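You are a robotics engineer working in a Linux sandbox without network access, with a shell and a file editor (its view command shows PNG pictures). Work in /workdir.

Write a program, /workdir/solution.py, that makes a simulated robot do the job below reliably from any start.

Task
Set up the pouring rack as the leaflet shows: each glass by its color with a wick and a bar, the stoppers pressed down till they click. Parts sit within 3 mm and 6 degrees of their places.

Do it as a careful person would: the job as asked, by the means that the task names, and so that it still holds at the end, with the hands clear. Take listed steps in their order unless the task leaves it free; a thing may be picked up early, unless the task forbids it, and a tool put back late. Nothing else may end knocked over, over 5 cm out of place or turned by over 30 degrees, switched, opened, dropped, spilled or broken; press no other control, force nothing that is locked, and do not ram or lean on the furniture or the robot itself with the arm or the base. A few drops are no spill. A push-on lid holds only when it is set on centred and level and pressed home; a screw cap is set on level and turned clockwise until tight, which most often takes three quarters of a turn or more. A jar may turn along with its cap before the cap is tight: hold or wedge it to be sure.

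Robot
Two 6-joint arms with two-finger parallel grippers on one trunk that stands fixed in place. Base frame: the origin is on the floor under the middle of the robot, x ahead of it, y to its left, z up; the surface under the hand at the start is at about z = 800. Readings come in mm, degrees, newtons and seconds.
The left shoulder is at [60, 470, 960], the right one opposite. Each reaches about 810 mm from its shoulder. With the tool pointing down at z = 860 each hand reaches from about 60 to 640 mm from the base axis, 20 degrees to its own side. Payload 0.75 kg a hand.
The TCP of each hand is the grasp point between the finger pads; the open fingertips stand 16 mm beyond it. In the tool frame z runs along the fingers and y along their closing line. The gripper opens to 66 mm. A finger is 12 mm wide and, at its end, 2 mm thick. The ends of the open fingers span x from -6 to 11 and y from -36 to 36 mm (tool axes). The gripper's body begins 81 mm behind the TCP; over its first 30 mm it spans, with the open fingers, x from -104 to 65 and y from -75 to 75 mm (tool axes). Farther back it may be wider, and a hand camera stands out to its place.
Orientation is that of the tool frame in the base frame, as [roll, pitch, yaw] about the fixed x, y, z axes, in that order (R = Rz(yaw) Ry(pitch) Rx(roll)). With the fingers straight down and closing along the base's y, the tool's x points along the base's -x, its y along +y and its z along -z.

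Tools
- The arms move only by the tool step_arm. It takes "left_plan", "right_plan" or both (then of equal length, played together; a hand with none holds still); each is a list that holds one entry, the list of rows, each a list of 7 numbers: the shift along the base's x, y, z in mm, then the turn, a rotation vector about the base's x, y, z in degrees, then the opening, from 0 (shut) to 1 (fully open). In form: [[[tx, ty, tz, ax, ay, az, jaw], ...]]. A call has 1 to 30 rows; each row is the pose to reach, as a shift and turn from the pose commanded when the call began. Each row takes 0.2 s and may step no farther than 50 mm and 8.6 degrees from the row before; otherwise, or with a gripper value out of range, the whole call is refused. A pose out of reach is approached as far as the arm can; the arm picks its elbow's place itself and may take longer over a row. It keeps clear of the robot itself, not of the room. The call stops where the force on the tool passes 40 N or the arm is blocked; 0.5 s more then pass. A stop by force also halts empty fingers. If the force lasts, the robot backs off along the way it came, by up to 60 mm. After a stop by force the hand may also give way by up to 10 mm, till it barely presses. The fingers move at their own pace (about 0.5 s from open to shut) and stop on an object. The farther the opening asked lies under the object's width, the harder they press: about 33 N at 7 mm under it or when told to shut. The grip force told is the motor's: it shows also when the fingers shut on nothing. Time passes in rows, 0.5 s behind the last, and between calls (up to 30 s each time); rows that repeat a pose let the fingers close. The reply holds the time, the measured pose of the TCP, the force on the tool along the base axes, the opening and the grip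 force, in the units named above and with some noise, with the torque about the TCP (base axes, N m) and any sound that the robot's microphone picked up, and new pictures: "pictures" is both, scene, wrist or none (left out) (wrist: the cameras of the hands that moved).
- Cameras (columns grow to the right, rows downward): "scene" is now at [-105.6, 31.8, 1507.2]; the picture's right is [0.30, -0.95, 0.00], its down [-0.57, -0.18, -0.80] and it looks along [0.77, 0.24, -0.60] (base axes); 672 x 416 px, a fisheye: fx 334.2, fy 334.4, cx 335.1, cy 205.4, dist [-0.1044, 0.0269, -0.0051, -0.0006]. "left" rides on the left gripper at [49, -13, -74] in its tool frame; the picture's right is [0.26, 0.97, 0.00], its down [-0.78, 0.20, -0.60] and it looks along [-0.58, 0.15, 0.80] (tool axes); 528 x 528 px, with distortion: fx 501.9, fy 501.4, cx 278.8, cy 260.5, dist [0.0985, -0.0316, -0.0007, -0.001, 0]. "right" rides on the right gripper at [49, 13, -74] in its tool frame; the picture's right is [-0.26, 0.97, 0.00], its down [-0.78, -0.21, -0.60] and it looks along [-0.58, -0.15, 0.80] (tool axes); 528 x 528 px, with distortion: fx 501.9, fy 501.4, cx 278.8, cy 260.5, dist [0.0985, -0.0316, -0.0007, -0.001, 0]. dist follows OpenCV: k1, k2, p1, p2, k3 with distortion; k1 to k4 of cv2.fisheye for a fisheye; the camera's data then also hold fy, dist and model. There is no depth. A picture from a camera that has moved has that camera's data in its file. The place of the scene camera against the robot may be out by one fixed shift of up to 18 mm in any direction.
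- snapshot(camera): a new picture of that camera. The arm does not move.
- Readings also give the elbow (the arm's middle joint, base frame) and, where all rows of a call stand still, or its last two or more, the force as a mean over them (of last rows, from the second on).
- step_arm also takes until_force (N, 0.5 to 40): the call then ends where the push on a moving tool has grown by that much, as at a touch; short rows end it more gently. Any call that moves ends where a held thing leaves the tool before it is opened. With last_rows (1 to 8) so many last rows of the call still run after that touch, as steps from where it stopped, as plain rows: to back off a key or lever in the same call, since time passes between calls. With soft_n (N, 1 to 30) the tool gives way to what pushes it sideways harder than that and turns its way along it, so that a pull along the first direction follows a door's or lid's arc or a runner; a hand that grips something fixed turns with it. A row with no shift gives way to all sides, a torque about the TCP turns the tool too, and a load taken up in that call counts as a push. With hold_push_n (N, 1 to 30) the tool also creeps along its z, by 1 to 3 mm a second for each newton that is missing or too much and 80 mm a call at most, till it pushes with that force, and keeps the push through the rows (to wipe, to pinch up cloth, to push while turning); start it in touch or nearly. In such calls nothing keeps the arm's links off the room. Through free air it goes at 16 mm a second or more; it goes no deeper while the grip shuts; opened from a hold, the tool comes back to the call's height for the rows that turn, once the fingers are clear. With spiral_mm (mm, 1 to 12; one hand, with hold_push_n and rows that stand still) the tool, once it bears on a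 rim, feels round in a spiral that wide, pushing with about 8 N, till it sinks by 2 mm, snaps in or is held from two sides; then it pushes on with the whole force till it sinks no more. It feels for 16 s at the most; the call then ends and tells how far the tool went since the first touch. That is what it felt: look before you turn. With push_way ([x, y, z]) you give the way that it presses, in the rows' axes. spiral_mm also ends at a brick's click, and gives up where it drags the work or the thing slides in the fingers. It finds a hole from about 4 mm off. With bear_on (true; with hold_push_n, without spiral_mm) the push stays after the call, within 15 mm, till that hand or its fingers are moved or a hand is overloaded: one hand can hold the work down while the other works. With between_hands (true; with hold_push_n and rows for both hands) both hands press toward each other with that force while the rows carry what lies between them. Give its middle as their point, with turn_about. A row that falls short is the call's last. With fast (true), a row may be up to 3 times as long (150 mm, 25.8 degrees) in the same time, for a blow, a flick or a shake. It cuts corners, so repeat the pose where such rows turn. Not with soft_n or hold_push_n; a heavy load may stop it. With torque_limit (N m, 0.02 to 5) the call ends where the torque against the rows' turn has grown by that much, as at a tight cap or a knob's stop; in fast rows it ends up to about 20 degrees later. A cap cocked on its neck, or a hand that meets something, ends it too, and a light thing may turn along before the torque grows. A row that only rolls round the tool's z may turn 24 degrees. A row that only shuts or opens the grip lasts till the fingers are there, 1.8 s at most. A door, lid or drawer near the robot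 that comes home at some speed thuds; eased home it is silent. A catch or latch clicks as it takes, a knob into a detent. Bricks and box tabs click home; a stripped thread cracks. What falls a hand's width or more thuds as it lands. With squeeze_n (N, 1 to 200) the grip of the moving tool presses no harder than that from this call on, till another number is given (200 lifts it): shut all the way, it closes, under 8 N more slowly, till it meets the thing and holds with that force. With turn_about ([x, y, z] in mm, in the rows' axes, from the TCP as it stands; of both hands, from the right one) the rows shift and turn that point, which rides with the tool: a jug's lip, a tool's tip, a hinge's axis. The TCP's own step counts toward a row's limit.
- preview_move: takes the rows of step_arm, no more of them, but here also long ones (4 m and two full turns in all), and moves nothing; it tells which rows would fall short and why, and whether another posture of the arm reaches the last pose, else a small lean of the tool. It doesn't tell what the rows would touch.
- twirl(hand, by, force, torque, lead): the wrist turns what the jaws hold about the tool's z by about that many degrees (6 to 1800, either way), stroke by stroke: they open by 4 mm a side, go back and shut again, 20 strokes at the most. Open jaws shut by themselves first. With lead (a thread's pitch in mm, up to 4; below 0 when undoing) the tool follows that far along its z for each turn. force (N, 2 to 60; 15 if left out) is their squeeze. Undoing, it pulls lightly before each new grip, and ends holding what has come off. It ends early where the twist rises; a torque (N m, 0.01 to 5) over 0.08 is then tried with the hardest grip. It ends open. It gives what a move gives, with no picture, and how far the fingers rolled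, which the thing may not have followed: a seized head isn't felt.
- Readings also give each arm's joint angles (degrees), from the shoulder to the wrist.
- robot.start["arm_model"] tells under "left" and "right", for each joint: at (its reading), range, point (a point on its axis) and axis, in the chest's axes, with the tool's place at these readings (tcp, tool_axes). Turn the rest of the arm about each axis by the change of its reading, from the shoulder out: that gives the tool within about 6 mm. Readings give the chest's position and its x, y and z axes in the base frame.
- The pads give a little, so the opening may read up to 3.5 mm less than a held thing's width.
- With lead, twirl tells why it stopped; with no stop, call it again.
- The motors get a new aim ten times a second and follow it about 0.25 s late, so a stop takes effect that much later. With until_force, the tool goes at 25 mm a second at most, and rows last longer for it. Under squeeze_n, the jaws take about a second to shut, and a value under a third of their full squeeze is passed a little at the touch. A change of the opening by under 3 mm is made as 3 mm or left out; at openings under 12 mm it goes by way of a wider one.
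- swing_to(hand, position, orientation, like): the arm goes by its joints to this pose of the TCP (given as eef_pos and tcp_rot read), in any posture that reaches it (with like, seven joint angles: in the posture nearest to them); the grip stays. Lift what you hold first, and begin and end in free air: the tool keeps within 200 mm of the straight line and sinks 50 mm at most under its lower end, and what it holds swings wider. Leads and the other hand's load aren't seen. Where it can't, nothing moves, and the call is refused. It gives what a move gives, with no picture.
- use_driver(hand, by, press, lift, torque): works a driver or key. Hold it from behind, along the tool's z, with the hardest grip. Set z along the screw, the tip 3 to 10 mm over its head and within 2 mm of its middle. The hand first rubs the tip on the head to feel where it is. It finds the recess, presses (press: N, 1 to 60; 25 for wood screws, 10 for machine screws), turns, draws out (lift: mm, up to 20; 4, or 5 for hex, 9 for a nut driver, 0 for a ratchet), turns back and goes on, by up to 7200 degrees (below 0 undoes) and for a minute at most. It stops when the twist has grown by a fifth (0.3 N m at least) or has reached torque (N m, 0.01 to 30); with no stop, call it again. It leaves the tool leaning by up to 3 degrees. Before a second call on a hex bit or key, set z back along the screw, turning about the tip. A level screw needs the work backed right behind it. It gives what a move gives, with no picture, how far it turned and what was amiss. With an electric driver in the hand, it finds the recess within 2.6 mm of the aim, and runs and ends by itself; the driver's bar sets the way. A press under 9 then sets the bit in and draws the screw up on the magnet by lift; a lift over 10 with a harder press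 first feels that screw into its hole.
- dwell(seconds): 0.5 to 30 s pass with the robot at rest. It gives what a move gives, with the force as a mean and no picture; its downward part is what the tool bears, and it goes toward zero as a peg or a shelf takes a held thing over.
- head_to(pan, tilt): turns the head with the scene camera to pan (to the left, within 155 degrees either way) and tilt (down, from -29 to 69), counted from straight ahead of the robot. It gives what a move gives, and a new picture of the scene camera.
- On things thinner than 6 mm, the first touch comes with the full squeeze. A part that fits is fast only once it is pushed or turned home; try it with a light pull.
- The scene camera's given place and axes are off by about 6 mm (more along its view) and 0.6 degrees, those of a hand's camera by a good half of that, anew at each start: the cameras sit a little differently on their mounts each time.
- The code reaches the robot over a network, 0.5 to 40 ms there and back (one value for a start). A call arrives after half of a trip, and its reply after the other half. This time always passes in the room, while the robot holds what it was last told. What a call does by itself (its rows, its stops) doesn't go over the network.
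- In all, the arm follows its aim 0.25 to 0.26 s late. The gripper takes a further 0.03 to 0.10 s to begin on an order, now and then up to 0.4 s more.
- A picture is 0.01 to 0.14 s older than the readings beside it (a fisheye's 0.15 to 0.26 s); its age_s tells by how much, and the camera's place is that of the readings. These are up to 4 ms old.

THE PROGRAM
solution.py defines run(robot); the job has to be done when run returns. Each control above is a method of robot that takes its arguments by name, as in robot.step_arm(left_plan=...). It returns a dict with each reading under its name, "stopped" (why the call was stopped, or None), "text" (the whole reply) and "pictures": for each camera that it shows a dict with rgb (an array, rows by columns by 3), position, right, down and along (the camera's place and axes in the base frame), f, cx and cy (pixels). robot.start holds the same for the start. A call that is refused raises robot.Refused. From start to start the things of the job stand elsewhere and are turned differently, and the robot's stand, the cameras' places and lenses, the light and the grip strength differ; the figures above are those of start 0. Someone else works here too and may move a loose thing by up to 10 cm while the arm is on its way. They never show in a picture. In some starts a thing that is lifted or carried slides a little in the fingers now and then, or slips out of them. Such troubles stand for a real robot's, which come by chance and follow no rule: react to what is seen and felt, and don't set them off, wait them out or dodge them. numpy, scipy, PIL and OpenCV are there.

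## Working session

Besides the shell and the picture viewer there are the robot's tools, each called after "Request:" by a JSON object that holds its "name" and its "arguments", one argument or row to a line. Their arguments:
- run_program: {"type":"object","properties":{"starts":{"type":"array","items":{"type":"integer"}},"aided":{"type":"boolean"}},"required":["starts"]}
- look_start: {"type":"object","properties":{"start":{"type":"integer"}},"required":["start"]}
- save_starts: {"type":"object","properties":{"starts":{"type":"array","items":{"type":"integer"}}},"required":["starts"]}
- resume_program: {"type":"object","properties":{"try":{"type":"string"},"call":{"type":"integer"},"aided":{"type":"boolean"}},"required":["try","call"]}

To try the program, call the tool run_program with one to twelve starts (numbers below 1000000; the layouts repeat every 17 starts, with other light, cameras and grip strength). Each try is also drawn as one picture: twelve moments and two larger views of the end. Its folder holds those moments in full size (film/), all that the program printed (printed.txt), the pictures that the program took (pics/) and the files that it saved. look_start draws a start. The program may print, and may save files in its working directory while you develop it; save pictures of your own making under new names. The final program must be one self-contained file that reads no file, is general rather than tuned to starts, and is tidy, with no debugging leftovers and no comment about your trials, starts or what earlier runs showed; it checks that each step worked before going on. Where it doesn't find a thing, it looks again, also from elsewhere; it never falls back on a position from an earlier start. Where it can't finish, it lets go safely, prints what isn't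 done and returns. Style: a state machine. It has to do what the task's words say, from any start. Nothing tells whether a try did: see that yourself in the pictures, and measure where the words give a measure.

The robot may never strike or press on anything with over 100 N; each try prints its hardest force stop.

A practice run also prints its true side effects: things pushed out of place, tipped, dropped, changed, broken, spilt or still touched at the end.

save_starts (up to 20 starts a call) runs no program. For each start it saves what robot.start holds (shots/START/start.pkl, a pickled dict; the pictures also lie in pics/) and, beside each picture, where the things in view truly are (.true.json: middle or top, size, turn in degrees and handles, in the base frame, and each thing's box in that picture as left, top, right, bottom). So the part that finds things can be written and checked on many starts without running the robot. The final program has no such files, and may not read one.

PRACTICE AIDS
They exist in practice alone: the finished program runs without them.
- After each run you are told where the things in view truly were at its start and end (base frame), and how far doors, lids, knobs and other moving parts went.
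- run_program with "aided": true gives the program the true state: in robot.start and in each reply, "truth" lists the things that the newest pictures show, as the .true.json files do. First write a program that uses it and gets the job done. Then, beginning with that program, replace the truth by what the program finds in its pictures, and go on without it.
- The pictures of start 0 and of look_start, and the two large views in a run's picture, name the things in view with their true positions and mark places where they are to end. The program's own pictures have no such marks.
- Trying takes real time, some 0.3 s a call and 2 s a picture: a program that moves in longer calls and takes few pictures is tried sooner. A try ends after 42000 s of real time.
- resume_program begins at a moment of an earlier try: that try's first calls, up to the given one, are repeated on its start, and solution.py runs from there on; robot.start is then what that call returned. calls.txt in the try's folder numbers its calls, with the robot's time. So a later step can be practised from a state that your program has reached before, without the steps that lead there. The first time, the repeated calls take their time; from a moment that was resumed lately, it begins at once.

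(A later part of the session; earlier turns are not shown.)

```bash
cd /workdir && ls && ls tmp | head -100 && diff -r src tmp/src_050
```

```text
build.py
dev.py
dv.py
exp.py
exp_drop.py
exp_from.py
exp_head.py
exp_hold.py
exp_lean.py
exp_marker.py
exp_peek.py
exp_rel.py
expb.py
explib.py
kin.py
lib.py
mont.py
pics
plot.py
rackfit.py
rec.py
runs
shots
solution.py
src
start0
sub.py
tmp
vis.py
D5.pkl
a.png
acc.py
an1.py
an2.py
an3.py
an4.py
an5.py
as.py
b.png
b1.py
b2.py
b3.py
b4.py
b5.py
bc.py
bc2.py
bench_015_start7.pkl
bench_016_start13.pkl
bench_016_start15.pkl
bench_016_start21.pkl
bench_016_start6.pkl
bench_016_start8.pkl
bench_016_start9.pkl
c1.py
c2.pkl
c2.py
c28.py
c3.py
c4.py
cfg.py
col.py
cs.sh
d1.py
d2.py
d3.py
d4.py
d5.py
d6.py
d7.py
dims.py
dry.py
dry2.py
e1.py
e2.py
e24.py
e25.py
e26.py
e3.py
e4.py
e5.py
e6.py
ed1.py
ed2.py
ed3.py
f1.py
f2.py
f3.py
f4.py
f5.py
f6.py
f7.py
fe.py
final_040.py
final_050.py
fit5.pkl
from.py
h1.pkl
h1.py
h2.py
hf.py
hh.py
hol.py
hs.sh
judge.py
k1.py
k2.py
k3.py
kinds.py
lf.py
look55.py
lt.py
m.png
m1.py
m10.py
m2.png
m2.py
m3.py
m4.py
m5.py
m6.py
m7.py
m8.py
m9.py
mc.py
mem.py
mk.pkl
mk.py
mkf.pkl
mkg.pkl
diff -r src/25_parts.py tmp/src_050/25_parts.py
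149c149
<        for lean, fault in ((-30, 5), (-15, 1), (-8, 0), (0, 0), (12, 0), (19, 0.5), (24, 3.5), (35, 8))]
---
>        for lean, fault in ((-30, 5), (-15, 1), (-8, 0), (0, 0), (12, 0), (19, 0.5), (24, 2), (35, 8))]
diff -r src/40_arm.py tmp/src_050/40_arm.py
301c301
<         How the marker hangs can be told only where the lower part of its stick shows.
---
>         A swing of the marker can be told only while its head does not hide its foot.
307,308c307
<             blind = self.part.kind is MARKER and sum((edges[:, 2] < 35).sum() for edges in fit.found) < 2
<             if blind and handicap:
---
>             if handicap and self.part.kind is MARKER and not fit.share(lambda edges: edges[:, 2] < 20):
311c310
<                 best, self.hold = fit.matched - handicap, self.hold if blind else inv(self.tool) @ fit.pose
---
>                 best, self.hold = fit.matched - handicap, inv(self.tool) @ fit.pose
diff -r src/70_job.py tmp/src_050/70_job.py
232c232
<         return self.search if parts and self.dead_ends < 4 else self.finish if self.inspected else self.inspect
---
>         return self.search if parts and self.dead_ends < 4 else self.finish
345c345
<         It swings in the fingers too easily to be slid over the rack. Later tries go ever farther to either side.
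---
>         It swings in the fingers too easily to be slid over the rack. Later tries go a little to either side.
349c349
<             aim = floor + aside * (1 + self.move.attempts) * unit(np.cross(arm.tool[:3, 1], Z))
---
>             aim = floor + aside * unit(np.cross(arm.tool[:3, 1], Z))
418c418
<         """Looks over the rack at the end, as a later step may have pushed a bar or the marker."""
---
>         """Looks over the finished rack, as a later step may have pushed a bar or the marker."""
426c426
<             if place.part and place.kind in (BAR, MARKER):
---
>             if place.kind in (BAR, MARKER):
```

```bash
cd /workdir && cat src/25_parts.py && cat src/60_plan.py
```

```text
# ------------------------------------------------------------------------- the set and the hand

TABLE, MAT_THICKNESS, RACK_TOP, RACK_FLOOR = 800.0, 8.0, 28.0, 16.0
GLASS_FLOOR, RIM, WICK_LENGTH, BAR_FEET, BAR_HEIGHT = 7.0, 65.0, 99.0, 5.5, 12.0
MARKER_HEAD = 86 * Z

# The rack's seats and the coloured dots beside them, as the leaflet shows them, and the glasses' colours.
SEATS = {"teal": (48, -48), "pink": (48, 48), "purple": (-48, -48), "yellow": (-48, 48)}
DOTS = {"teal": (17, -79), "pink": (17, 79), "purple": (-79, -79), "yellow": (-79, 79)}
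COLOURS = {"teal": (82, 100, 85), "pink": (135, 99, 86), "purple": (99, 84, 96), "yellow": (135, 112, 61)}

RACK = Shape([block((-95, 95), (-95, 95), (0, RACK_TOP))],
             [Taper(RACK_FLOOR, 24.8, RACK_TOP, 24.8, at) for at in SEATS.values()]
             + [Taper(RACK_FLOOR, 5.4, RACK_TOP, 5.4)],
             [ring(np.r_[at, RACK_TOP], 8, 2.5) for at in DOTS.values()], spacing=4)
MAT = Shape([block((-102.5, 102.5), (-160, 160), (0, MAT_THICKNESS))], spacing=7)
HOLDER = Shape([block((-15, 15), (-15, 15), (0, 12))], [Taper(1, 6, 12, 6)])
HOLDER_ON_MAT, IN_HOLDER = pose([55.2, -125.3, MAT_THICKNESS]), pose(Z)
LEAFLET = Shape([Hull([(x + back, y, z) for x, z in ((0, 5), (148.5, 262)) for y in (-210, 210) for back in (0, 1)])],
                spacing=12)

# Room that the hands keep out of: the table, the robot's base plate, all that stands beside and behind
# the leaflet, a berth round the marker, which tips at a touch, and, while parts are unaccounted for, the
# layer that they may stand in.
TABLETOP = Shape([block((0, 1200), (-1200, 1200), (-40, 0)), block((-300, 195), (-1200, 1200), (-40, 42))], spacing=600)
BACKGROUND = Shape([block((25, 300), (210, 1000), (0, 95)),
                    Hull([(x, y, z) for x, z in ((0, 0), (180, 310), (400, 310), (400, 0)) for y in (-230, 1000)])],
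                   spacing=25)
BERTH = Shape([Taper(0, 10, 77, 10), block((-23, 23), (-12, 12), (70, 104))], spacing=6)
UNSEEN = Shape([block((0, 1200), (-1200, 1200), (0, 125))], spacing=600)

FULL_OPENING = 66.0
FINGERTIPS = np.array([2.5, 0, 16.5])
HAND = Shape([block((-22, 22), (-75, 75), (-112, -78)), block((-32, 32), (-42, 42), (-235, -100)),
              block((40, 68), (-26, 26), (-95, -70)),
              Hull([(x, y, z) for x, z in ((-25, -95), (-72, -92), (-104, -105), (-108, -150), (-25, -165))
                    for y in (-24, 24)])], spacing=20)


@lru_cache(maxsize=None)
def fingers(opening):
    """The fingers in the tool frame, at an opening in whole mm."""
    blade = [(x, y, 16.5) for x in (-2.5, 7.6) for y in (0, 2)] + \
            [(x, y, -47) for x in (-15, 24.5) for y in (0, 23)] + [(x, 0, -66) for x in (-18, 13)]
    root = [(x, y, z) for x, z in ((-15, -45), (19, -37), (26, -41), (29, -47), (26, -56), (21, -81), (-21, -81))
            for y in (7, 30)]
    shape = Shape([Hull(np.add(corners, [0, opening / 2, 0]) * [1, side, 1])
                   for corners in (blade, root) for side in (-1, 1)], spacing=20)
    shape.skin = np.vstack([shape.skin, *(solid.corners for solid in shape.solids)])
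    return shape


@lru_cache(maxsize=None)
def knuckles(opening):
    """Room for the fingers' roots, which pass close by the parts in the rack when the hand is low."""
    span = opening / 2 + np.array([8, 31])
    return Shape([block((-27, 29), side * span, (-81, -44)) for side in (-1, 1)], spacing=12)


class Grip:
    """A way to hold a part: the fingers lean from its axis and pass `depth` beyond a point of it.

    `fault` is what speaks against it when the part is to be set into the rack, `risk` what does so anywhere.
    """

    def __init__(self, point, depth, lean, width, opening, fault=np.inf, azimuth=0, roll=0, risk=0):
        self.pose = pose(point, pointing(azimuth, lean) @ about(Z, roll)) @ pose(depth * Z - FINGERTIPS)
        self.width, self.opening, self.fault, self.risk = width, opening, fault, risk

    def fits(self, reading):
        """Whether the fingers, whose pads give a little, are as far apart as the part is wide."""
        return max(self.width - 5, 0.6) < reading < self.width + 2.5


class Kind:
    """A kind of part.

    It has turns that leave it alike, ways to rest (upright first), grips, and points that show its
    colour, which `tint` tells from others. It comes into the rack from `start` above its place,
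    where it may be off by `leeway`, and engages at `entry`. `mouth` is its hole for a wick.
    """

    def __init__(self, name, count, shape, alike, falls, grips, start, entry, leeway,
                 mouth=None, swatch=(), tint=None):
        self.name, self.count, self.shape, self.grips = name, count, shape, grips
        self.start, self.entry, self.leeway, self.mouth = start, entry, leeway, mouth
        self.round, self.turns = alike < 180, upright(np.zeros(3), np.arange(0, 360, alike))
        self.swatch, self.tint, self.rests = np.reshape(swatch, (-1, 3)), tint, [np.eye(4)]
        for T in (pose(R=rot(fall)) for fall in falls):
            self.rests.append(shifted(T, -np.r_[T[:2, :3] @ shape.centre, apply(T, shape.skin)[:, 2].min()]))

    def yaws(self, rest, step=7.5):
        """The turns that make a difference to it as it rests so."""
        return np.arange(0, 360 if 45 < tilt(rest) < 135 else 1 if self.round else 180, step)


def sine(angle):
    return np.sin(np.radians(angle))


LEANS = (-48, -30, -15, 0, 12, 24, 35, 42, 52)
FLIPS = (-135, -90, 90, 135)

GLASS = Kind(
    "glass", 4, Shape([Taper(1.7, 24, RIM, 25)], [Taper(GLASS_FLOOR, 21, RIM, 21.9)], spacing=2.5), 15, [(0, 89, 0)],
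    [Grip((0, 0, 48), 8.5, lean, 49.5, FULL_OPENING, (lean / 30) ** 2 + 3 * (lean < -40))
     for lean in LEANS + FLIPS],
    start=14, entry=14, leeway=1.3, swatch=ring(50 * Z, 23, 12)[:, :3])
WICK = Kind(
    "wick", 4, Shape([Taper(0, 10, 0.6, 10), Taper(0.6, 1.9, 5.7, 1.9), Taper(5.7, 1.3, 94, 1.3),
                      Taper(94, 1.3, WICK_LENGTH, 0.5)], spacing=1.5), 15, [(0, 95.4, 0)],
    [Grip((0, 0, 88), 8.5, lean, 2.6, 30, (lean / 12) ** 2) for lean in LEANS]
    + [Grip((0, 0, 25), 3, lean, 2.6, 26) for lean in (-90, -52, 45, 90)],
    start=45, entry=4, leeway=1.5, swatch=np.outer(np.arange(12, 90, 3), Z))
BAR = Kind(
    "bar", 4, Shape([block((-34, 34), (-5.5, 5.5), (BAR_FEET, BAR_HEIGHT)), block((-34, -27), (-5.5, 5.5), (0, 6)),
                     block((27, 34), (-5.5, 5.5), (0, 6)), Taper(BAR_FEET, 8, BAR_HEIGHT, 8)],
                    [Taper(BAR_FEET, 2, BAR_HEIGHT, 2), Taper(BAR_FEET, 5, 11, 2)], spacing=1.3),
    180, [(0, 90, 0), (180, 0, 0), (90, 0, 0)],
    [Grip((-29.5, 0, 4.75 + abs(2.25 - 5 * sine(lean))), 0, lean, 11, 26, ((lean - 28) / 20) ** 2)
     for lean in LEANS if lean >= 0]
    + [Grip((-19, 0, 3 + 5 * abs(sine(lean))), 0, lean, 11, 19, azimuth=azimuth)
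       for lean in (-30, 0, 35) for azimuth in (0, 180)]
    + [Grip((-28, 0, 9.5 - 4.5 * abs(sine(lean))), 0, lean, 11, 22) for lean in (125, 140, 160, 180, 205)]
    + [Grip((-29.5, 0, 6), depth, 90, 12, 22, azimuth=side * azimuth, roll=roll)
       for side in (-1, 1) for azimuth, depth in ((45, 0), (85, 3)) for roll in (-90, 90)],
    start=41, entry=6.5, leeway=2, mouth=BAR_FEET * Z, swatch=[(x, 0, 9) for x in (-24, -17, -10, 10, 17, 24)],
    tint=lambda red, green, blue: (red > 80) & (red > 0.93 * green))
STOPPER = Kind(
    "stopper", 4, Shape([Taper(0, 8, 10.5, 8), Taper(10.5, 8, 15, 5)], [Taper(0, 1.5, 15, 1.5), Taper(0, 3.6, 3, 1.5)],
                        [ring(15 * Z, 1.5, 0.2)], spacing=0.8),
    15, [(0, 90, 0), (180, 0, 0)],
    [Grip((3 * sine(lean), 0, 2.6 + 5 * abs(sine(lean))), 0, lean, 16, 30, ((lean - 24) / 25) ** 2) for lean in LEANS]
    + [Grip((3 * sine(lean), 0, height), 0, lean, 16, 24) for lean in FLIPS for height in (4, 7.6, 10)]
    + [Grip((3 * sine(lean), 0, 5.5), -1, lean, 16, 21, risk=3) for lean in (-110, -90, -70, 70, 90, 110)]
    + [Grip((0, 0, 7.5), depth, 90, 15, opening, roll=roll, risk=risk)
       for depth, opening, risk in ((3, 24, 0), (1, 20, 3)) for roll in (-90, 90)],
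    start=34.5, entry=3, leeway=1.6, mouth=0 * Z,
    swatch=np.vstack([ring(z * Z, r, 2)[:, :3] for z, r in ((1.5, 6.8), (9, 6.8), (14, 4.4))]),
    tint=lambda red, green, blue: red > 1.6 * green)
MARKER = Kind(
    "marker", 1, Shape([Taper(0, 5, 77, 5), block((-16.8, 16.8), (-5.9, 5.9), (75.7, 98.8))], spacing=1.8),
    180, [(89.3, 0, 0), (0, 81, 0)],
    [Grip(MARKER_HEAD, 12, lean, 11.8, 34, fault)
     for lean, fault in ((-30, 5), (-15, 1), (-8, 0), (0, 0), (8, 1.5), (20, 7), (35, 9), (52, 12))]
    + [Grip(MARKER_HEAD, 12, lean, 33.6, 56, fault, 90)
       for lean, fault in ((-30, 5), (-15, 1), (-8, 0), (0, 0), (12, 0), (19, 0.5), (24, 3.5), (35, 8))]
    + [Grip((0, 0, 84), depth, lean, 33.6, 48, 8 - depth, 90) for lean in (-52, 42, 52, 90) for depth in (1, -2)]
    + [Grip(MARKER_HEAD, 6, lean, 11.8, 24, 14) for lean in (-81, -55, 81, 110)],
    start=14, entry=14, leeway=1.1,
    swatch=[(x, 0, 90) for x in (-9, 0, 9)], tint=lambda red, green, blue: (red < 1.5 * blue) & (blue < 133))
KINDS = (GLASS, BAR, STOPPER, MARKER, WICK)


# ---------------------------------------------------------------------------------- planning

class Move:
    """One carry: an arm takes a part by a grip and sets it down at a pose, which may be a place in the rack."""

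    def __init__(self, arm, part, grip, turn, to, place):
        self.arm, self.part, self.grip, self.turn, self.to, self.place = arm, part, grip, turn, to, place
        self.attempts = 0


class Planner:
    """Chooses grips, ways and viewpoints that are within the arms' reach and clear of the things."""

    RELAY, MOST_DARING = 2.5, 3

    def __init__(self, bench, arms):
        self.bench, self.arms = bench, arms
        self.setbacks, self.daring = Counter(), 0

    def rate(self, arm, part, T, holds, grip):
        """The cost of having the part at T, for each of its like turns and each of some tool poses in its frame.

        The more `daring` it is, the nearer the hand may come to other things.
        """
        tools = (T @ part.kind.turns)[:, None] @ holds
        q = arm.cal.joints(tools)
        slant = arm.kin.way_down(q) * 18
        costs = np.maximum(arm.strain(q), arm.strain(arm.cal.joints(shifted(tools, slant + 45 * Z))))
        things, left, care = self.bench.obstacles(part), np.isfinite(costs), 1 - self.daring / self.MOST_DARING
        costs[left] += 0.2 * crowding(tools[left], [(fingers(round(grip.width)), np.eye(4), 0.3 * care)], things)
        bodies = [(HAND, np.eye(4), 4 + 3 * care), (fingers(round(grip.opening)), np.eye(4), 1.2 * care)]
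        for share, height in ((0, 0), (1, 0), (0.3, 0), (0.6, 0), (1, 25), (0, 35)):
            left = np.isfinite(costs)
            passed = shifted(tools, share * slant + height * Z)[left]
            costs[left] += 0.28 * crowding(passed, bodies, [(part.shape, T), *things])
            costs[left] += 0.28 * crowding(passed, [(knuckles(round(grip.opening)), np.eye(4), 4 * care)], things)
        return costs

    def table(self, part, T):
        """The costs of having the part at T, by arm, like turn and grip."""
        grips = part.kind.grips
        costs = np.zeros((len(self.arms), len(part.kind.turns), len(grips)))
        for opening in {grip.opening for grip in grips}:
            which = [i for i, grip in enumerate(grips) if grip.opening == opening]
            for row, arm in zip(costs, self.arms):
                row[:, which] = self.rate(arm, part, T, np.array([grips[i].pose for i in which]), grips[which[0]])
        return costs

    def source(self, part):
        part.pose = self.bench.rested(part)
        risks = [[grip.risk + self.setbacks[part, arm, grip] for grip in part.kind.grips] for arm in self.arms]
        return self.table(part, part.pose) + np.array(risks)[:, None]

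    def target(self, part, place):
        faults = [[grip.fault + self.setbacks[place, arm, grip] for grip in part.kind.grips] for arm in self.arms]
        return self.table(part, self.bench.rack @ place.local).min(1) + faults

    def relays(self, part):
        """Poses to put a part down at on its way: the marker's holder, spots that both arms reach, roomy ones."""
        if part.kind is MARKER and self.bench.holder_free():
            yield from self.bench.holder @ IN_HOLDER @ upright(np.zeros(3), MARKER.yaws(np.eye(4), 45))
        spots, room = self.bench.free_spots(part)
        reach = np.array([norm((spots - arm.kin.shoulder)[:, :2], axis=1) for arm in self.arms])
        near = reach[np.argmin([norm(part.centre - arm.kin.shoulder) for arm in self.arms])]
        for costs in (reach.max(0) - np.minimum(room, 50), abs(near - 430) / 3 - np.minimum(room, 110)):
            for _ in range(min(4, len(spots))):
                spot = spots[costs.argmin()]
                costs = costs + 1e3 * (norm(spots - spot, axis=1) < 35)
                for rest in part.kind.rests if tilt(part.pose) > 25 else part.kind.rests[:1]:
                    yield from upright(spot, part.kind.yaws(rest, 45)) @ rest

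    def hazard(self, part, T):
        """What speaks against each grip for leaving a part at T. On a flat top the marker may tip as it is let go."""
        if part.kind is not MARKER or tilt(T) > 25:
            return np.zeros(len(part.kind.grips))
        return np.array([grip.fault / 3 for grip in MARKER.grips]) + 6 * (not self.bench.in_holder(T))

    def first_move(self, part, source, place, target):
        """The first move on a part's cheapest way to a place, given the costs at both ends; by relays if need be."""
        stops = [(self.bench.rack @ place.local, place, target, 0.0)]
        if (source.min(1) + target).min() > self.RELAY + 3:
            relays = [(T, self.table(part, T).min(1) + self.hazard(part, T)) for T in self.relays(part)]
            for _ in range(2):
                onward = np.min([costs + rest for _, _, costs, rest in stops], 0)
                stops += [(T, None, costs, (costs + onward).min() + self.RELAY) for T, costs in relays]
        totals = np.array([source + costs[:, None] + rest for _, _, costs, rest in stops])
        stop, arm, turn, grip = np.unravel_index(totals.argmin(), totals.shape)
        if np.isfinite(totals.min()):
            return Move(self.arms[arm], part, part.kind.grips[grip], part.kind.turns[turn], *stops[stop][:2])

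    def next_move(self, parts, places):
        """A move toward filling one of the places with one of the parts; the hardest places come first."""
        sources = [self.source(part) for part in parts]
        targets = [self.target(parts[0], place) for place in places]
        costs = np.array([[min((source.min(1) + target).min(), 2 * self.RELAY + source.min() + target.min(), 50)
                           if part.seat in (None, place.seat) else 1e3 for target, place in zip(targets, places)]
                          for source, part in zip(sources, parts)])
        pairs = zip(*linear_sum_assignment(costs))
        for i, j in sorted(pairs, key=lambda pair: sources[pair[0]].min() - 0.5 * min(targets[pair[1]].min(), 9)):
            if move := self.first_move(parts[i], sources[i], places[j], targets[j]):
                parts[i].seat = parts[i].seat or places[j].seat
                return move

    def aside(self, part):
        """A move that takes a part out of the way."""
        source = self.source(part)
        for T in sorted(reversed(list(self.relays(part))), key=lambda T: self.hazard(part, T).min()):
            totals = source + self.table(part, T).min(1)[:, None] + self.hazard(part, T)
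            arm, turn, grip = np.unravel_index(totals.argmin(), totals.shape)
            if np.isfinite(totals.min()) and norm(T[:3, 3] - part.pose[:3, 3]) > 50:
                return Move(self.arms[arm], part, part.kind.grips[grip], part.kind.turns[turn], T, None)

    def clearing(self, parts, places):
        """A move that takes aside the part that keeps all of some parts from their places."""
        centres = np.array([part.centre for part in parts])
        for other in sorted(self.bench.loose(), key=lambda other: norm(other.centre - centres, axis=1).min()):
            other.held = True
            helps = other not in parts and self.next_move(parts, places)
            other.held = False
            if helps and (move := self.aside(other)):
                return move

    def like_turn(self, move, T):
        """Of the poses like T, the best one at which to set down the part as it is held; or None."""
        costs = self.rate(move.arm, move.part, T, inv(move.arm.hold)[None], move.grip)[:, 0]
        return T @ move.part.kind.turns[costs.argmin()] if np.isfinite(costs.min()) else None

    def bodies(self, arm, least):
        shapes = [(HAND, np.eye(4)), (fingers(round(arm.width)), np.eye(4)), *arm.load]
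        return [(shape, T, least) for shape, T in shapes]

    def unease(self, arm, tools, least):
        """The cost of tool poses in free air."""
        costs = arm.strain(arm.cal.joints(tools))
        left = np.isfinite(costs)
        costs[left] += 0.5 * crowding(tools[left], self.bodies(arm, least), self.bench.obstacles())
        return costs

    def way(self, arm, T):
        """Joint readings that lead straight up, over the things and straight down to a tool pose; or None."""
        things, heights = self.bench.obstacles(), np.array([0, 30, 60, 100, 150, 210.0])
        ups, downs = (np.array([end, *arm.raised(end, heights[1:])]) for end in (arm.tool, T))
        for i, j in sorted(np.ndindex(len(ups), len(downs)), key=lambda pair: heights[list(pair)].sum()):
            start, end = arm.cal.joints(ups[i]), arm.cal.joints(downs[j])
            tools = arm.cal.tool(np.linspace(start, end, int(abs(end - start).max() / 1.5) + 2))
            far = np.min([norm(tools[:, :3, 3] - stop[:3, 3], axis=1) for stop in (arm.tool, T)], 0) > 70
            if all(np.isfinite(crowding(poses, self.bodies(arm, least), things)).all()
                   for poses, least in ((tools[far], 24), (tools[~far], 8))):
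                return [*arm.straight(*ups[:i + 1], step=16), *arm.swing(start, end),
                        *arm.straight(*downs[j::-1], step=16)]

    def vantages(self, arm, around, points, things):
        """Two tool poses above `around` that show some points well, from different sides; the nearer one last."""
        offsets = np.mgrid[-44:45:22, -44:45:22, 25:126:25].reshape(3, -1).T
        tools = shifted(around, offsets)
        costs = self.unease(arm, tools, 9) + norm(offsets, axis=1) / 45
        tools, costs = tools[np.isfinite(costs)], costs[np.isfinite(costs)]
        if len(tools) < 2:
            return []
        cameras, points = tools @ arm.cal.mount(), points[::len(points) // 50 + 1]
        shown = Lens(arm.picture, arm.riders).shows(cameras, points, things, border=25).mean(1)
        costs += 6 * (1 - shown / max(shown.max(), 0.01))
        sights = unit(cameras[:, :3, 3] - points.mean(0))
        parallax = np.degrees(norm(sights[:, None] - sights, axis=-1))
        pairs = 1.3 * costs + costs[:, None] + 4 * np.exp(-(parallax / 13) ** 2)
        return tools[list(np.unravel_index(pairs.argmin(), pairs.shape))]

    def outlooks(self, arm, aim, distances, leans):
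        """Tool poses that have a point in the upper, free half of the picture; their postures and costs."""
        distance, lean, azimuth = np.array(list(itertools.product(distances, leans, range(0, 360, 15)))).T
        R, camera = pointing(azimuth, lean), arm.cal.mount()
        tools = pose(aim - np.einsum("nij,nj->ni", R, apply(camera, np.outer(distance, [0, -0.17, 1]))), R)
        costs = self.unease(arm, tools, 20)
        left = np.isfinite(costs)
        return tools[left], arm.cal.joints(tools[left]), costs[left]

    def rack_views(self, arm, count):
        """Postures, as unlike as may be, from which the arm sees the rack; in a handy order."""
        aim = self.bench.rack[:3, 3] + RACK_TOP * Z
        _, q, costs = self.outlooks(arm, aim, (210, 250, 300), (-20, -5, 10, 25, 40))
        q, chosen = q[costs < max(2, np.median(costs))], [arm.q]
        for _ in range(count):
            chosen.append(q[norm((q[:, None] - chosen) / [1, 1, 1, 1.3, 1, 3], axis=-1).min(1).argmax()])
        return in_order(arm, chosen[1:])

    def tour(self, arm, spots, distance):
        """Tool poses from which all that stands on these spots is seen three times."""
        aims = spots[np.linspace(0, len(spots) - 1, 14).astype(int)]
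        outlooks = [self.outlooks(arm, aim, (distance, distance + 50), (0, 18, 35)) for aim in aims]
        tools, q, costs = map(np.concatenate, zip(*outlooks))
        cameras, points = tools @ arm.cal.mount(), np.vstack([spots, spots + 90 * Z])
        shown = Lens(arm.picture, arm.riders).shows(cameras, points, border=25)
        shown &= norm(points - cameras[:, None, :3, 3], axis=-1) < distance + 100
        shown = shown.reshape(len(q), 2, -1)
        shown = np.c_[shown[:, 0], shown.all(1)]
        wanted, chosen = np.full(len(points), 3), []
        while len(q) and len(chosen) < 14:
            gains = shown @ np.maximum(wanted, 0) ** 2 / (1 + 0.15 * costs)
            best = gains.argmax()
            if gains[best] < 0.06 * len(points):
                break
            chosen.append(q[best])
            wanted -= shown[best]
            shown[norm(cameras[:, :3, 3] - cameras[best, :3, 3], axis=1) < 50] = False
        return [arm.cal.tool(posture) for posture in in_order(arm, chosen)]


def in_order(arm, postures):
    """The postures, each followed by the nearest of those left."""
    ordered, left = [arm.q], list(postures)
    while left:
        ordered.append(left.pop(np.argmin([(abs(q - ordered[-1]) / arm.PACE).max() for q in left])))
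    return np.array(ordered[1:])
```

```bash
cd /workdir && cat src/70_job.py
```

```text
# ------------------------------------------------------------------------------------- the job

class Job:
    """The state machine. Each state is a method that returns the next one; Trouble leads to `recover`."""

    PATIENCE, TIME_LIMIT = 30, 4000
    GOOD_SHIFT, GOOD_HEIGHT, GOOD_TURN = 2.3, 3.0, 4.5

    def __init__(self, robot):
        self.robot = robot
        self.arms = [Arm(robot, side) for side in ("left", "right")]
        self.bench, self.steps = Bench(), leaflet_steps()
        self.planner = Planner(self.bench, self.arms)
        self.arm = self.move = self.failed = self.doubted = None
        self.troubles, self.dead_ends, self.surprises, self.inspected = 0, 0, 0, False
        self.suspects, self.amiss = [], set()

    def run(self):
        state = self.overview
        while state:
            try:
                state = state()
            except (Trouble, self.robot.Refused, ValueError, IndexError, cv2.error) as trouble:
                print(f"{state.__name__}: {trouble}")
                self.failed, self.troubles = state, self.troubles + 1
                state = self.recover if self.troubles < self.PATIENCE + 5 and state != self.finish else None
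        undone = [str(place) for step in self.steps for place in step if not place.part or place in self.amiss]
        print("Not done: " + ", ".join(undone) if undone else "The rack is set up.")

    # ---- moving and looking

    def travel(self, T):
        if not (way := self.planner.way(self.arm, T)):
            raise Trouble(f"the {self.arm.side} arm has no free way")
        self.arm.follow(way)

    def use(self, arm):
        """Parks the arm that was at work, unless it goes on."""
        if self.arm and self.arm is not arm:
            self.travel(self.arm.parking)
        self.arm = arm

    def open_wide(self):
        """Opens the fingers all the way, after rising to where there is room for that."""
        arm, heights = self.arm, np.arange(0, 151, 25)
        if arm.opening < FULL_OPENING:
            bodies = [(fingers(round(FULL_OPENING)), np.eye(4), 10)]
            room = np.isfinite(crowding(arm.raised(arm.tool, heights), bodies, self.bench.obstacles()))
            if room.argmax():
                arm.rise(heights[room.argmax()])
            arm.grip(FULL_OPENING)

    def looks_from(self, tools):
        """The views from those of some tool poses that there is a way to."""
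        for T in tools:
            if way := self.planner.way(self.arm, T):
                self.arm.follow(way)
                yield self.arm.look()

    def look_at(self, points, around, *but):
        """Two close views of some points, from above the tool pose `around`."""
        views = list(self.looks_from(self.planner.vantages(self.arm, around, points, self.bench.solids(*but))))
        if len(views) < 2:
            raise Trouble(f"the {self.arm.side} arm has no place to look from")
        return views

    def look_over(self, arm, spots, distance=300):
        """Views of all that stands on some spots."""
        self.use(arm)
        self.open_wide()
        return list(self.looks_from(self.planner.tour(arm, spots[self.bench.in_front(spots)], distance)))

    def look_at_rack(self, count):
        return self.looks_from(map(self.arm.cal.tool, self.planner.rack_views(self.arm, count)))

    def refit(self, part, views, shift, lean, tipping=False):
        """Looks for a part of the rack near where it was last seen, and with `tipping` also as tipped on its foot."""
        kind, T, things = part.kind, part.pose, self.bench.solids(part)
        fit = Fit(kind.shape, T, unsure(kind, T, shift, lean, 4), views, things)
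        if tipping:
            tipped = Fit(kind.shape, T, unsure(kind, T, 1, 7, 4, 0 * Z), views, things)
            fit = tipped if tipped.matched > fit.matched + 0.06 else fit
        if fit.matched > 0.45:
            part.pose = fit.pose
        return fit.matched > 0.45

    def steer(self, point, target, leeway):
        """Brings a point of the held part down on a target, and checks by a look that it is there."""
        arm, move = self.arm, self.move
        self.travel(pose(target + 30 * Z, move.to[:3, :3]) @ pose(-point) @ inv(arm.hold))
        for tries in range(5):
            hold = arm.hold
            arm.close_in(arm.held(point), target, (move.to @ inv(hold))[:3, :3], 18)
            arm.look()
            if norm(untwist(inv(hold) @ arm.hold)) > 7:
                raise Trouble(f"the {arm.part} has slid in the fingers")
            if norm(arm.off(arm.held(point), target)[:2]) < leeway + 0.15 * tries:
                return
        raise Trouble(f"the {arm.part} does not come over its place")

    def left(self):
        """How far the held part still has to sink."""
        return -self.arm.off(self.arm.held(0 * Z), self.move.to[:3, 3])[2]

    def misfit(self, part, T):
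        """How a part is off a pose, if by too much."""
        centre = pose(part.shape.centre)
        error = min(untwist(inv(T @ part.kind.turns @ centre) @ part.pose @ centre), key=lambda error: norm(error[3:]))
        shift, height, turn = norm(error[:2]), abs(error[2]), norm(error[3:])
        if shift > self.GOOD_SHIFT or height > self.GOOD_HEIGHT or turn > self.GOOD_TURN:
            return f"is off by {np.hypot(shift, height):.1f} mm and {turn:.1f} degrees"

    # ---- states

    def overview(self):
        """Finds the rack, the mats and the leaflet with the head's camera."""
        for arm in (*self.arms, None):
            self.use(arm)
        for pan, tilt_ in ((0, 48), (-12, 54), (12, 42)):
            picture = self.robot.head_to(pan=pan, tilt=tilt_)["pictures"]["scene"]
            view = View(picture, camera_pose(picture))
            rack = find_rack(view, (400, -40), 240, range(0, 360, 4))
            view.pose[2, 3] += TABLE - rack.pose[2, 3]
            mats = [find_mat(view, rack.pose[:2, 3] + [0, side * 300]) for side in (1, -1)]
            leaflet = Fit(LEAFLET, shifted(mats[1].pose, [130, 25, 0]), doubt([15, 25, 0.1, 0.1, 1, 4]), [view])
            if min(fit.matched for fit in (rack, *mats, leaflet)) > 0.5:
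                self.bench.rack, self.bench.leaflet, *self.bench.mats = (
                    upright([*fit.pose[:2, 3], TABLE], heading(fit.pose[:3, 0])) for fit in (rack, leaflet, *mats))
                return self.calibrate
        raise Trouble("the rack and the mats are not found")

    def calibrate(self):
        """Each arm learns from pictures of the rack where its tool truly is. The teal dot tells the rack's turn."""
        rack = self.bench.rack
        for arm in reversed(self.arms):
            self.use(arm)
            views = []
            for view in self.look_at_rack(12):
                doubtful = 1 + 4 * (len(arm.cal.sightings) < 3)
                fit = find_rack(view, rack[:2, 3], 15 * doubtful, heading(rack[:3, 0]) + np.arange(-6, 7, 3),
                                TABLE + np.arange(-doubtful, doubtful + 1) * 7, (4, 4, 6, 2, 2, 2))
                if fit.matched > 0.55:
                    arm.cal.add(arm.q, rack, inv(view.pose) @ fit.pose, fit.covariance)
                    view.pose = rack @ inv(fit.pose) @ view.pose
                    views.append(view)
            if len(views) < 7:
                raise Trouble(f"the {arm.side} hand's camera does not show the rack")
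        turns, dot = rack @ upright(np.zeros(3), np.arange(0, 360, 90)), ring(np.r_[DOTS["teal"], RACK_TOP], 4, 2)
        self.bench.rack = max(turns, key=lambda T: hue(colour(views, apply(T, dot[:, :3]), ()))[0])
        return self.survey

    def survey(self):
        """Looks over both mats for the parts."""
        mats, views = self.bench.mats, []
        for i, arm in enumerate(self.arms):
            tour = self.look_over(arm, apply(mats[i], np.mgrid[-160:161:40, -220:221:40, 4:5].reshape(3, -1).T))
            mats[i] = Fit(MAT, mats[i], doubt([4, 4, 1, 0.2, 0.2, 1]), tour).pose
            views += tour
        take_stock(self.bench, views, self.bench.loose())
        return self.choose

    def search(self):
        """Looks for missing parts where they were last seen and all over, then again from nearer; or gives them up."""
        bench = self.bench
        areas = [(mat[:3, 3], 280) for mat in bench.mats] + [(bench.rack[:3, 3], 220)]
        kinds = [part.centre for part in bench.lost or bench.parts if part.kind in bench.missing()]
        areas.sort(key=lambda area: norm(area[0] - (kinds[-1] if kinds else bench.mats[1][:3, 3])))
        areas = [(part.centre, 120) for part in bench.lost] + areas
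        for distance, (centre, radius) in itertools.product((280, 200), areas):
            grid = np.mgrid[-1:1:11j, -1:1:11j, 0:1].reshape(3, -1).T
            spots = np.r_[centre[:2], TABLE + 4] + radius * grid[norm(grid, axis=1) < 1.1]
            arm = min(self.arms, key=lambda arm: norm(centre - arm.kin.shoulder))
            take_stock(bench, self.look_over(arm, spots, distance), bench.loose(), fallen=distance < 280)
            if not bench.missing() or self.arm.clock > self.TIME_LIMIT:
                break
        bench.written_off += bench.missing()
        return self.choose

    def audit(self):
        """Finds the rack anew, and counts as lost what is no longer seen in the seat that is in doubt."""
        bench, place, self.doubted = self.bench, self.doubted, None
        self.open_wide()
        views, yaws = list(self.look_at_rack(5)), heading(bench.rack[:3, 0]) + np.arange(-40, 41, 4)
        fits = [Fit(RACK, find_rack(view, bench.rack[:2, 3], 120, yaws).pose, doubt([2, 2, 1, 0.1, 0.1, 1]), views)
                for view in views]
        if fits and (fit := max(fits, key=lambda fit: fit.matched)).matched > 0.45:
            moved = upright([*fit.pose[:2, 3], TABLE], heading(fit.pose[:3, 0])) @ inv(bench.rack)
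            bench.rack = moved @ bench.rack
            for part in bench.parts:
                part.pose = moved @ part.pose if part.place else part.pose
        above = []
        while place := place.below:
            above.append(place)
            if place.part and not self.refit(place.part, views, 3, 4, tipping=True):
                bench.lose(place.part)
                while above:
                    above.pop().vacate()
        return self.choose

    def choose(self):
        """Decides on the next move, in the leaflet's order. What lies amiss on the rack comes first."""
        bench, planner, self.move = self.bench, self.planner, None
        if self.troubles >= self.PATIENCE or self.arm.clock > self.TIME_LIMIT:
            return self.finish
        if self.doubted:
            return self.audit
        if bench.missing():
            return self.search
        bench.lost.clear()
        if self.suspects:
            self.move = self.suspects.pop().move
            return self.verify
        places = next(filter(None, ([place for place in step if not place.part] for step in self.steps)), None)
        if not places:
            return self.finish if self.inspected else self.inspect
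        parts = [part for part in bench.loose() if part.kind is places[0].kind]
        for part in sorted(filter(bench.on_rack, bench.loose()), key=lambda part: -part.centre[2]):
            self.move = self.move or (part in parts and planner.next_move([part], places)) or planner.aside(part)
        if parts and not self.move:
            self.move = planner.next_move(parts, places) or planner.clearing(parts, places)
        if self.move:
            return self.locate
        if parts and planner.daring < planner.MOST_DARING:
            planner.daring += 1
            return self.choose
        self.dead_ends += 1
        for part in parts:
            bench.let_downs.append((part.kind, part.pose))
            bench.lose(part)
        return self.search if parts and self.dead_ends < 4 else self.finish if self.inspected else self.inspect

    def locate(self):
        """Looks closely at the part, and sees whether anything has been moved; if that goes on, at the part alone."""
        move, part = self.move, self.move.part
        self.use(move.arm)
        self.open_wide()
        views = self.look_at(apply(part.pose, part.shape.skin), part.pose @ move.turn @ move.grip.pose, part)
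        moved = take_stock(self.bench, views, self.bench.loose() if self.surprises < 3 else [part])
        self.surprises = self.surprises + 1 if moved else 0
        return self.choose if moved else self.pick

    def pick(self):
        """Takes a last look at the part, grips it, lifts it and checks that it is in the fingers."""
        arm, part, grip, things = self.arm, self.move.part, self.move.grip, self.bench.solids(self.move.part)
        T = self.bench.rested(part) @ self.move.turn @ grip.pose
        arm.grip(grip.opening)
        self.travel(shifted(T, 40 * Z))
        if views := showing([arm.look()], part.shape, part.pose, things, 0.3):
            fit = Fit(part.shape, part.pose, unsure(part.kind, part.pose, 1.5, 1, 2), views, things)
            if fit.matched < 0.3 or norm((fit.pose @ inv(part.pose) @ T - T)[:2, 3]) > 4:
                self.bench.lose(part)
                return self.choose
        tips = apply(T, FINGERTIPS)
        for leeway in (1.8, 2.2, 3.5):
            arm.close_in(FINGERTIPS, tips, T[:3, :3], 18)
            if arm.push > arm.TOUCH:
                raise Trouble(f"the fingers touch something on their way to the {part}")
            if norm(arm.off(FINGERTIPS, tips)) < leeway:
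                break
        else:
            raise Trouble(f"the fingers do not get to the {part}")
        arm.grip(0)
        if arm.width < 1:
            self.bench.let_downs.append((part.kind, part.pose))
        if not grip.fits(arm.width):
            raise Trouble(f"the fingers shut to {arm.width} mm on the {part}")
        arm.part, part.held = part, True
        arm.hold = arm.taken = inv(grip.pose @ twist(untwist(inv(T) @ arm.tool) * [1, 0, 1, 0, 1, 0]))
        arm.sounds.clear()
        if self.move.place and self.move.place.pinned:
            return self.slide
        arm.rise(50 if self.bench.on_rack(part) else 35)
        arm.look()
        return self.carry

    def carry(self):
        """Takes the part to above its place, and measures that anew by the seat's glass, the rack or the holder."""
        arm, move, bench = self.arm, self.move, self.bench
        kind, place = arm.part.kind, move.place
        if (T := self.planner.like_turn(move, move.to)) is None:
            return self.put_down
        move.to = T
        if not place and not bench.in_holder(T):
            return self.insert
        around, self.doubted = shifted(T @ inv(arm.hold), kind.start * Z), place
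        if place and place.below:
            glass = place.under(GLASS).part
            points = ring(RIM * Z, 25, 8)[:, :3]
            if kind is not WICK:
                points = np.vstack([points, np.outer(np.arange(RIM + 5, GLASS_FLOOR + WICK_LENGTH), Z)])
            views = self.look_at(apply(glass.pose, points), around, glass, place.under(WICK).part)
            if not self.refit(glass, views, 1.5, 0.3):
                raise Trouble(f"the {glass} is not seen in the rack")
            move.to[:3, 3] = apply(glass.pose, (place.local[2, 3] - RACK_FLOOR) * Z)
        else:
            host, where, local = (RACK, bench.rack, place.local) if place else (HOLDER, bench.holder, IN_HOLDER)
            points = ring((RACK_TOP - RACK_FLOOR) * Z, 25 if kind is GLASS else 6, 2)[:, :3]
            views = self.look_at(apply(T, points), around, host)
            fit = Fit(host, where, doubt([2, 2, 1, 0.1, 0.1, 0.5]), views, bench.solids(host))
            if fit.matched > 0.45:
                move.to[:3, 3] = (fit.pose @ local)[:3, 3]
            elif place:
                raise Trouble("the rack is not seen")
        if kind.mouth is not None and not self.refit(place.under(WICK).part, views, 1, 1.5):
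            raise Trouble(f"the {place.under(WICK)} is not seen")
        self.doubted = None
        return self.probe if kind is MARKER else self.insert if kind.mouth is None else self.thread

    def thread(self):
        """Sets the hole of a bar or a stopper on the wick's tip."""
        arm, move, kind = self.arm, self.move, self.arm.part.kind
        tip = apply(move.place.under(WICK).part.pose, WICK_LENGTH * Z)
        self.steer(kind.mouth, tip + 2 * Z, kind.leeway)
        arm.lower(arm.held(kind.mouth), tip - 9 * Z)
        if arm.off(arm.held(kind.mouth), tip)[2] < 5:
            raise Trouble(f"the {arm.part} does not go on the wick")
        return self.slide

    def slide(self):
        """Slides the part down the wick; a bar again, if it does not come to lie centred."""
        arm, to, kind = self.arm, self.move.to, self.arm.part.kind
        for _ in range(3):
            arm.close_in(arm.held(0 * Z), to[:3, 3] + kind.entry * Z, (to @ inv(arm.hold))[:3, :3], 15)
            arm.lower(arm.held(0 * Z), to[:3, 3] + 1.2 * Z)
            if kind is STOPPER or norm(arm.off(arm.held(0 * Z), to[:3, 3])[:2]) < 1.4:
                break
        return self.seat

    def insert(self):
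        """Brings the part to just above where it engages, and lowers it from there; again, if it strays."""
        arm, floor, kind = self.arm, self.move.to[:3, 3], self.arm.part.kind
        entry, leeway = (kind.entry, kind.leeway) if self.move.place else (4, 4)
        for _ in range(3):
            self.steer(0 * Z, floor + entry * Z, leeway)
            arm.lower(arm.held(0 * Z), floor)
            if norm(arm.off(arm.held(0 * Z), floor)[:2]) < leeway + 1:
                break
        return self.seat

    def probe(self):
        """Tries the marker's foot on its hole till it goes in, and then keeps its head over the hole.

        It swings in the fingers too easily to be slid over the rack. Later tries go ever farther to either side.
        """
        arm, floor = self.arm, self.move.to[:3, 3]
        for aside in (0, 0, 0, 1.2, -1.2, 0, 2.2, -2.2):
            aim = floor + aside * (1 + self.move.attempts) * unit(np.cross(arm.tool[:3, 1], Z))
            self.steer(0 * Z, aim + MARKER.entry * Z, MARKER.leeway)
            arm.lower(arm.held(0 * Z), aim + 8 * Z, step=3.2)
            arm.lower(arm.held(MARKER_HEAD), floor + MARKER_HEAD, step=3.2)
            if self.left() < 6.5:
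                return self.seat
        raise Trouble("the marker does not go into its hole")

    def seat(self):
        """Presses a stopper till it clicks. Other parts have to be down; a glass that catches feels for its seat."""
        arm, move, kind = self.arm, self.move, self.arm.part.kind
        if move.place and kind is STOPPER:
            arm.press(33, lambda: "snap" in arm.sounds)
            arm.let_up()
            if "snap" not in arm.sounds:
                raise Trouble("the stopper does not click")
            return self.release
        arm.press(3 if kind is WICK else 4, lambda: self.left() < 2)
        if self.left() > 2.5 and move.place and kind is GLASS:
            arm.feel_in(3 + move.attempts)
        arm.let_up()
        if self.left() > 2.5:
            arm.look()
        if self.left() > (3.5 if move.place and kind in (GLASS, BAR) else 6.5):
            raise Trouble(f"the {arm.part} stops {self.left():.0f} mm above its place")
        return self.release

    def release(self):
        """Lets the part go and draws the fingers back."""
        arm, move = self.arm, self.move
        self.inspected, self.planner.daring = False, 0
        arm.part_with()
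        if move.place:
            move.place.fill(move)
        arm.grip(move.grip.opening)
        arm.rise(45)
        return self.verify if move.place else self.choose

    def verify(self):
        """Checks that the part stays in its place, and that a bar is on its wick. Else it is to be set anew.

        A stopper that has clicked is fast on its wick; the bar under it is then only lifted and centred.
        """
        move, part, place = self.move, self.move.part, self.move.place
        self.amiss.add(place)
        self.use(move.arm)
        self.open_wide()
        views = self.look_at(apply(move.to, part.shape.skin), move.to @ move.grip.pose, part)
        part.pose = move.to
        seen = self.refit(part, views, 2, 3, tipping=True)
        wick = place.below.part if part.kind is BAR and not place.pinned else None
        fault = self.misfit(part, move.to) if seen else "is not seen in its place"
        if wick and not fault and not (self.refit(wick, views, 1, 2) and norm((inv(wick.pose) @ part.pose)[:2, 3]) < 3):
            fault = "is not on its wick"
        if not fault or part.kind is STOPPER and seen:
            self.amiss.discard(place)
            return self.choose
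        if part.kind is STOPPER or place.pinned:
            print(f"verify: the {place} {fault}")
            move.turn, move.attempts = np.eye(4), move.attempts + 1
            cost = self.planner.rate(move.arm, part, part.pose, move.grip.pose[None], move.grip)[0, 0]
            return self.pick if seen and move.attempts < 5 and np.isfinite(cost) else self.choose
        if not seen:
            self.bench.lose(part)
        place.vacate()
        self.doubted = place if wick else None
        raise Trouble(f"the {place} {fault}")

    def inspect(self):
        """Looks over the rack at the end, as a later step may have pushed a bar or the marker."""
        bench, self.inspected = self.bench, True
        self.open_wide()
        views = list(self.look_at_rack(4))
        for view in views:
            fit = Fit(RACK, bench.rack, doubt([2, 2, 2, 0.5, 0.5, 0.5]), [view], bench.solids(RACK))
            view.pose = bench.rack @ inv(fit.pose) @ view.pose
        for place in itertools.chain(*self.steps):
            if place.part and place.kind in (BAR, MARKER):
                seen = self.refit(place.part, views, 3, 3, tipping=True)
                if not seen or self.misfit(place.part, bench.rack @ place.local):
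                    self.suspects.append(place)
        return self.choose

    def put_down(self):
        """Notes that the move has failed, and finds a free spot for the part, so that it can be gripped anew."""
        arm, move = self.arm, self.move
        if move.place:
            self.planner.setbacks[move.place, arm, move.grip] += 3
        else:
            self.bench.shunned.append(move.to)
        arm.part.pose = arm.tool @ arm.hold
        for T in self.planner.relays(arm.part):
            if (T := self.planner.like_turn(move, T)) is not None:
                move.to, move.place = T, None
                return self.carry
        return self.let_go

    def let_go(self):
        """Lowers the part over the roomiest free spot till it touches, however it is held, and opens the fingers."""
        arm, part = self.arm, self.arm.part
        spots, room = self.bench.free_spots(part)
        spot = spots[np.argmax(np.minimum(room, 90) - abs(norm(spots - arm.kin.shoulder, axis=1) - 450) / 3)]
        R = about(Z, heading(spot - arm.kin.shoulder) - arm.q[0]) @ arm.tool[:3, :3]
        lowest = min(apply(arm.hold, part.shape.skin), key=lambda point: (R @ point)[2])
        self.travel(pose(spot + 40 * Z - R @ lowest, R))
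        arm.close_in(lowest, spot + 12 * Z, R, 18)
        arm.lower(lowest, spot - 6 * Z)
        self.bench.lose(arm.part_with())
        arm.grip(FULL_OPENING)
        arm.rise(45)
        return self.choose

    def recover(self):
        """Backs off, sees whether the part is still in the hand, and decides how to go on."""
        arm, move = self.arm, self.move
        if arm and arm.part and (arm.part.kind is STOPPER and "snap" in arm.sounds or move.place and move.place.pinned):
            return self.release
        if arm and arm.part and not move.grip.fits(arm.width):
            self.bench.lose(arm.part_with())
        if arm:
            if move and not arm.part and arm.opening < move.grip.opening:
                arm.grip(move.grip.opening)
            arm.rise(45)
        if arm and arm.part:
            move.attempts += 2 if self.doubted and move.place else 1
            if move.attempts > 6 or self.troubles >= self.PATIENCE:
                return self.let_go
            if move.attempts < 4 and (move.place or self.failed != self.seat):
                arm.look()
                return self.carry
            return self.put_down
        if self.failed == self.release and move.place:
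            return self.verify
        if not self.bench.parts:
            return self.overview if self.troubles < 3 else self.finish
        if move:
            self.planner.setbacks[move.part, arm, move.grip] += 3
            if move.part in self.bench.loose() and self.bench.phantom(move.part.kind, move.part.pose):
                self.bench.lose(move.part)
        return self.choose

    def finish(self):
        """Takes the hands clear."""
        self.use(None)


def run(robot):
    Job(robot).run()
```

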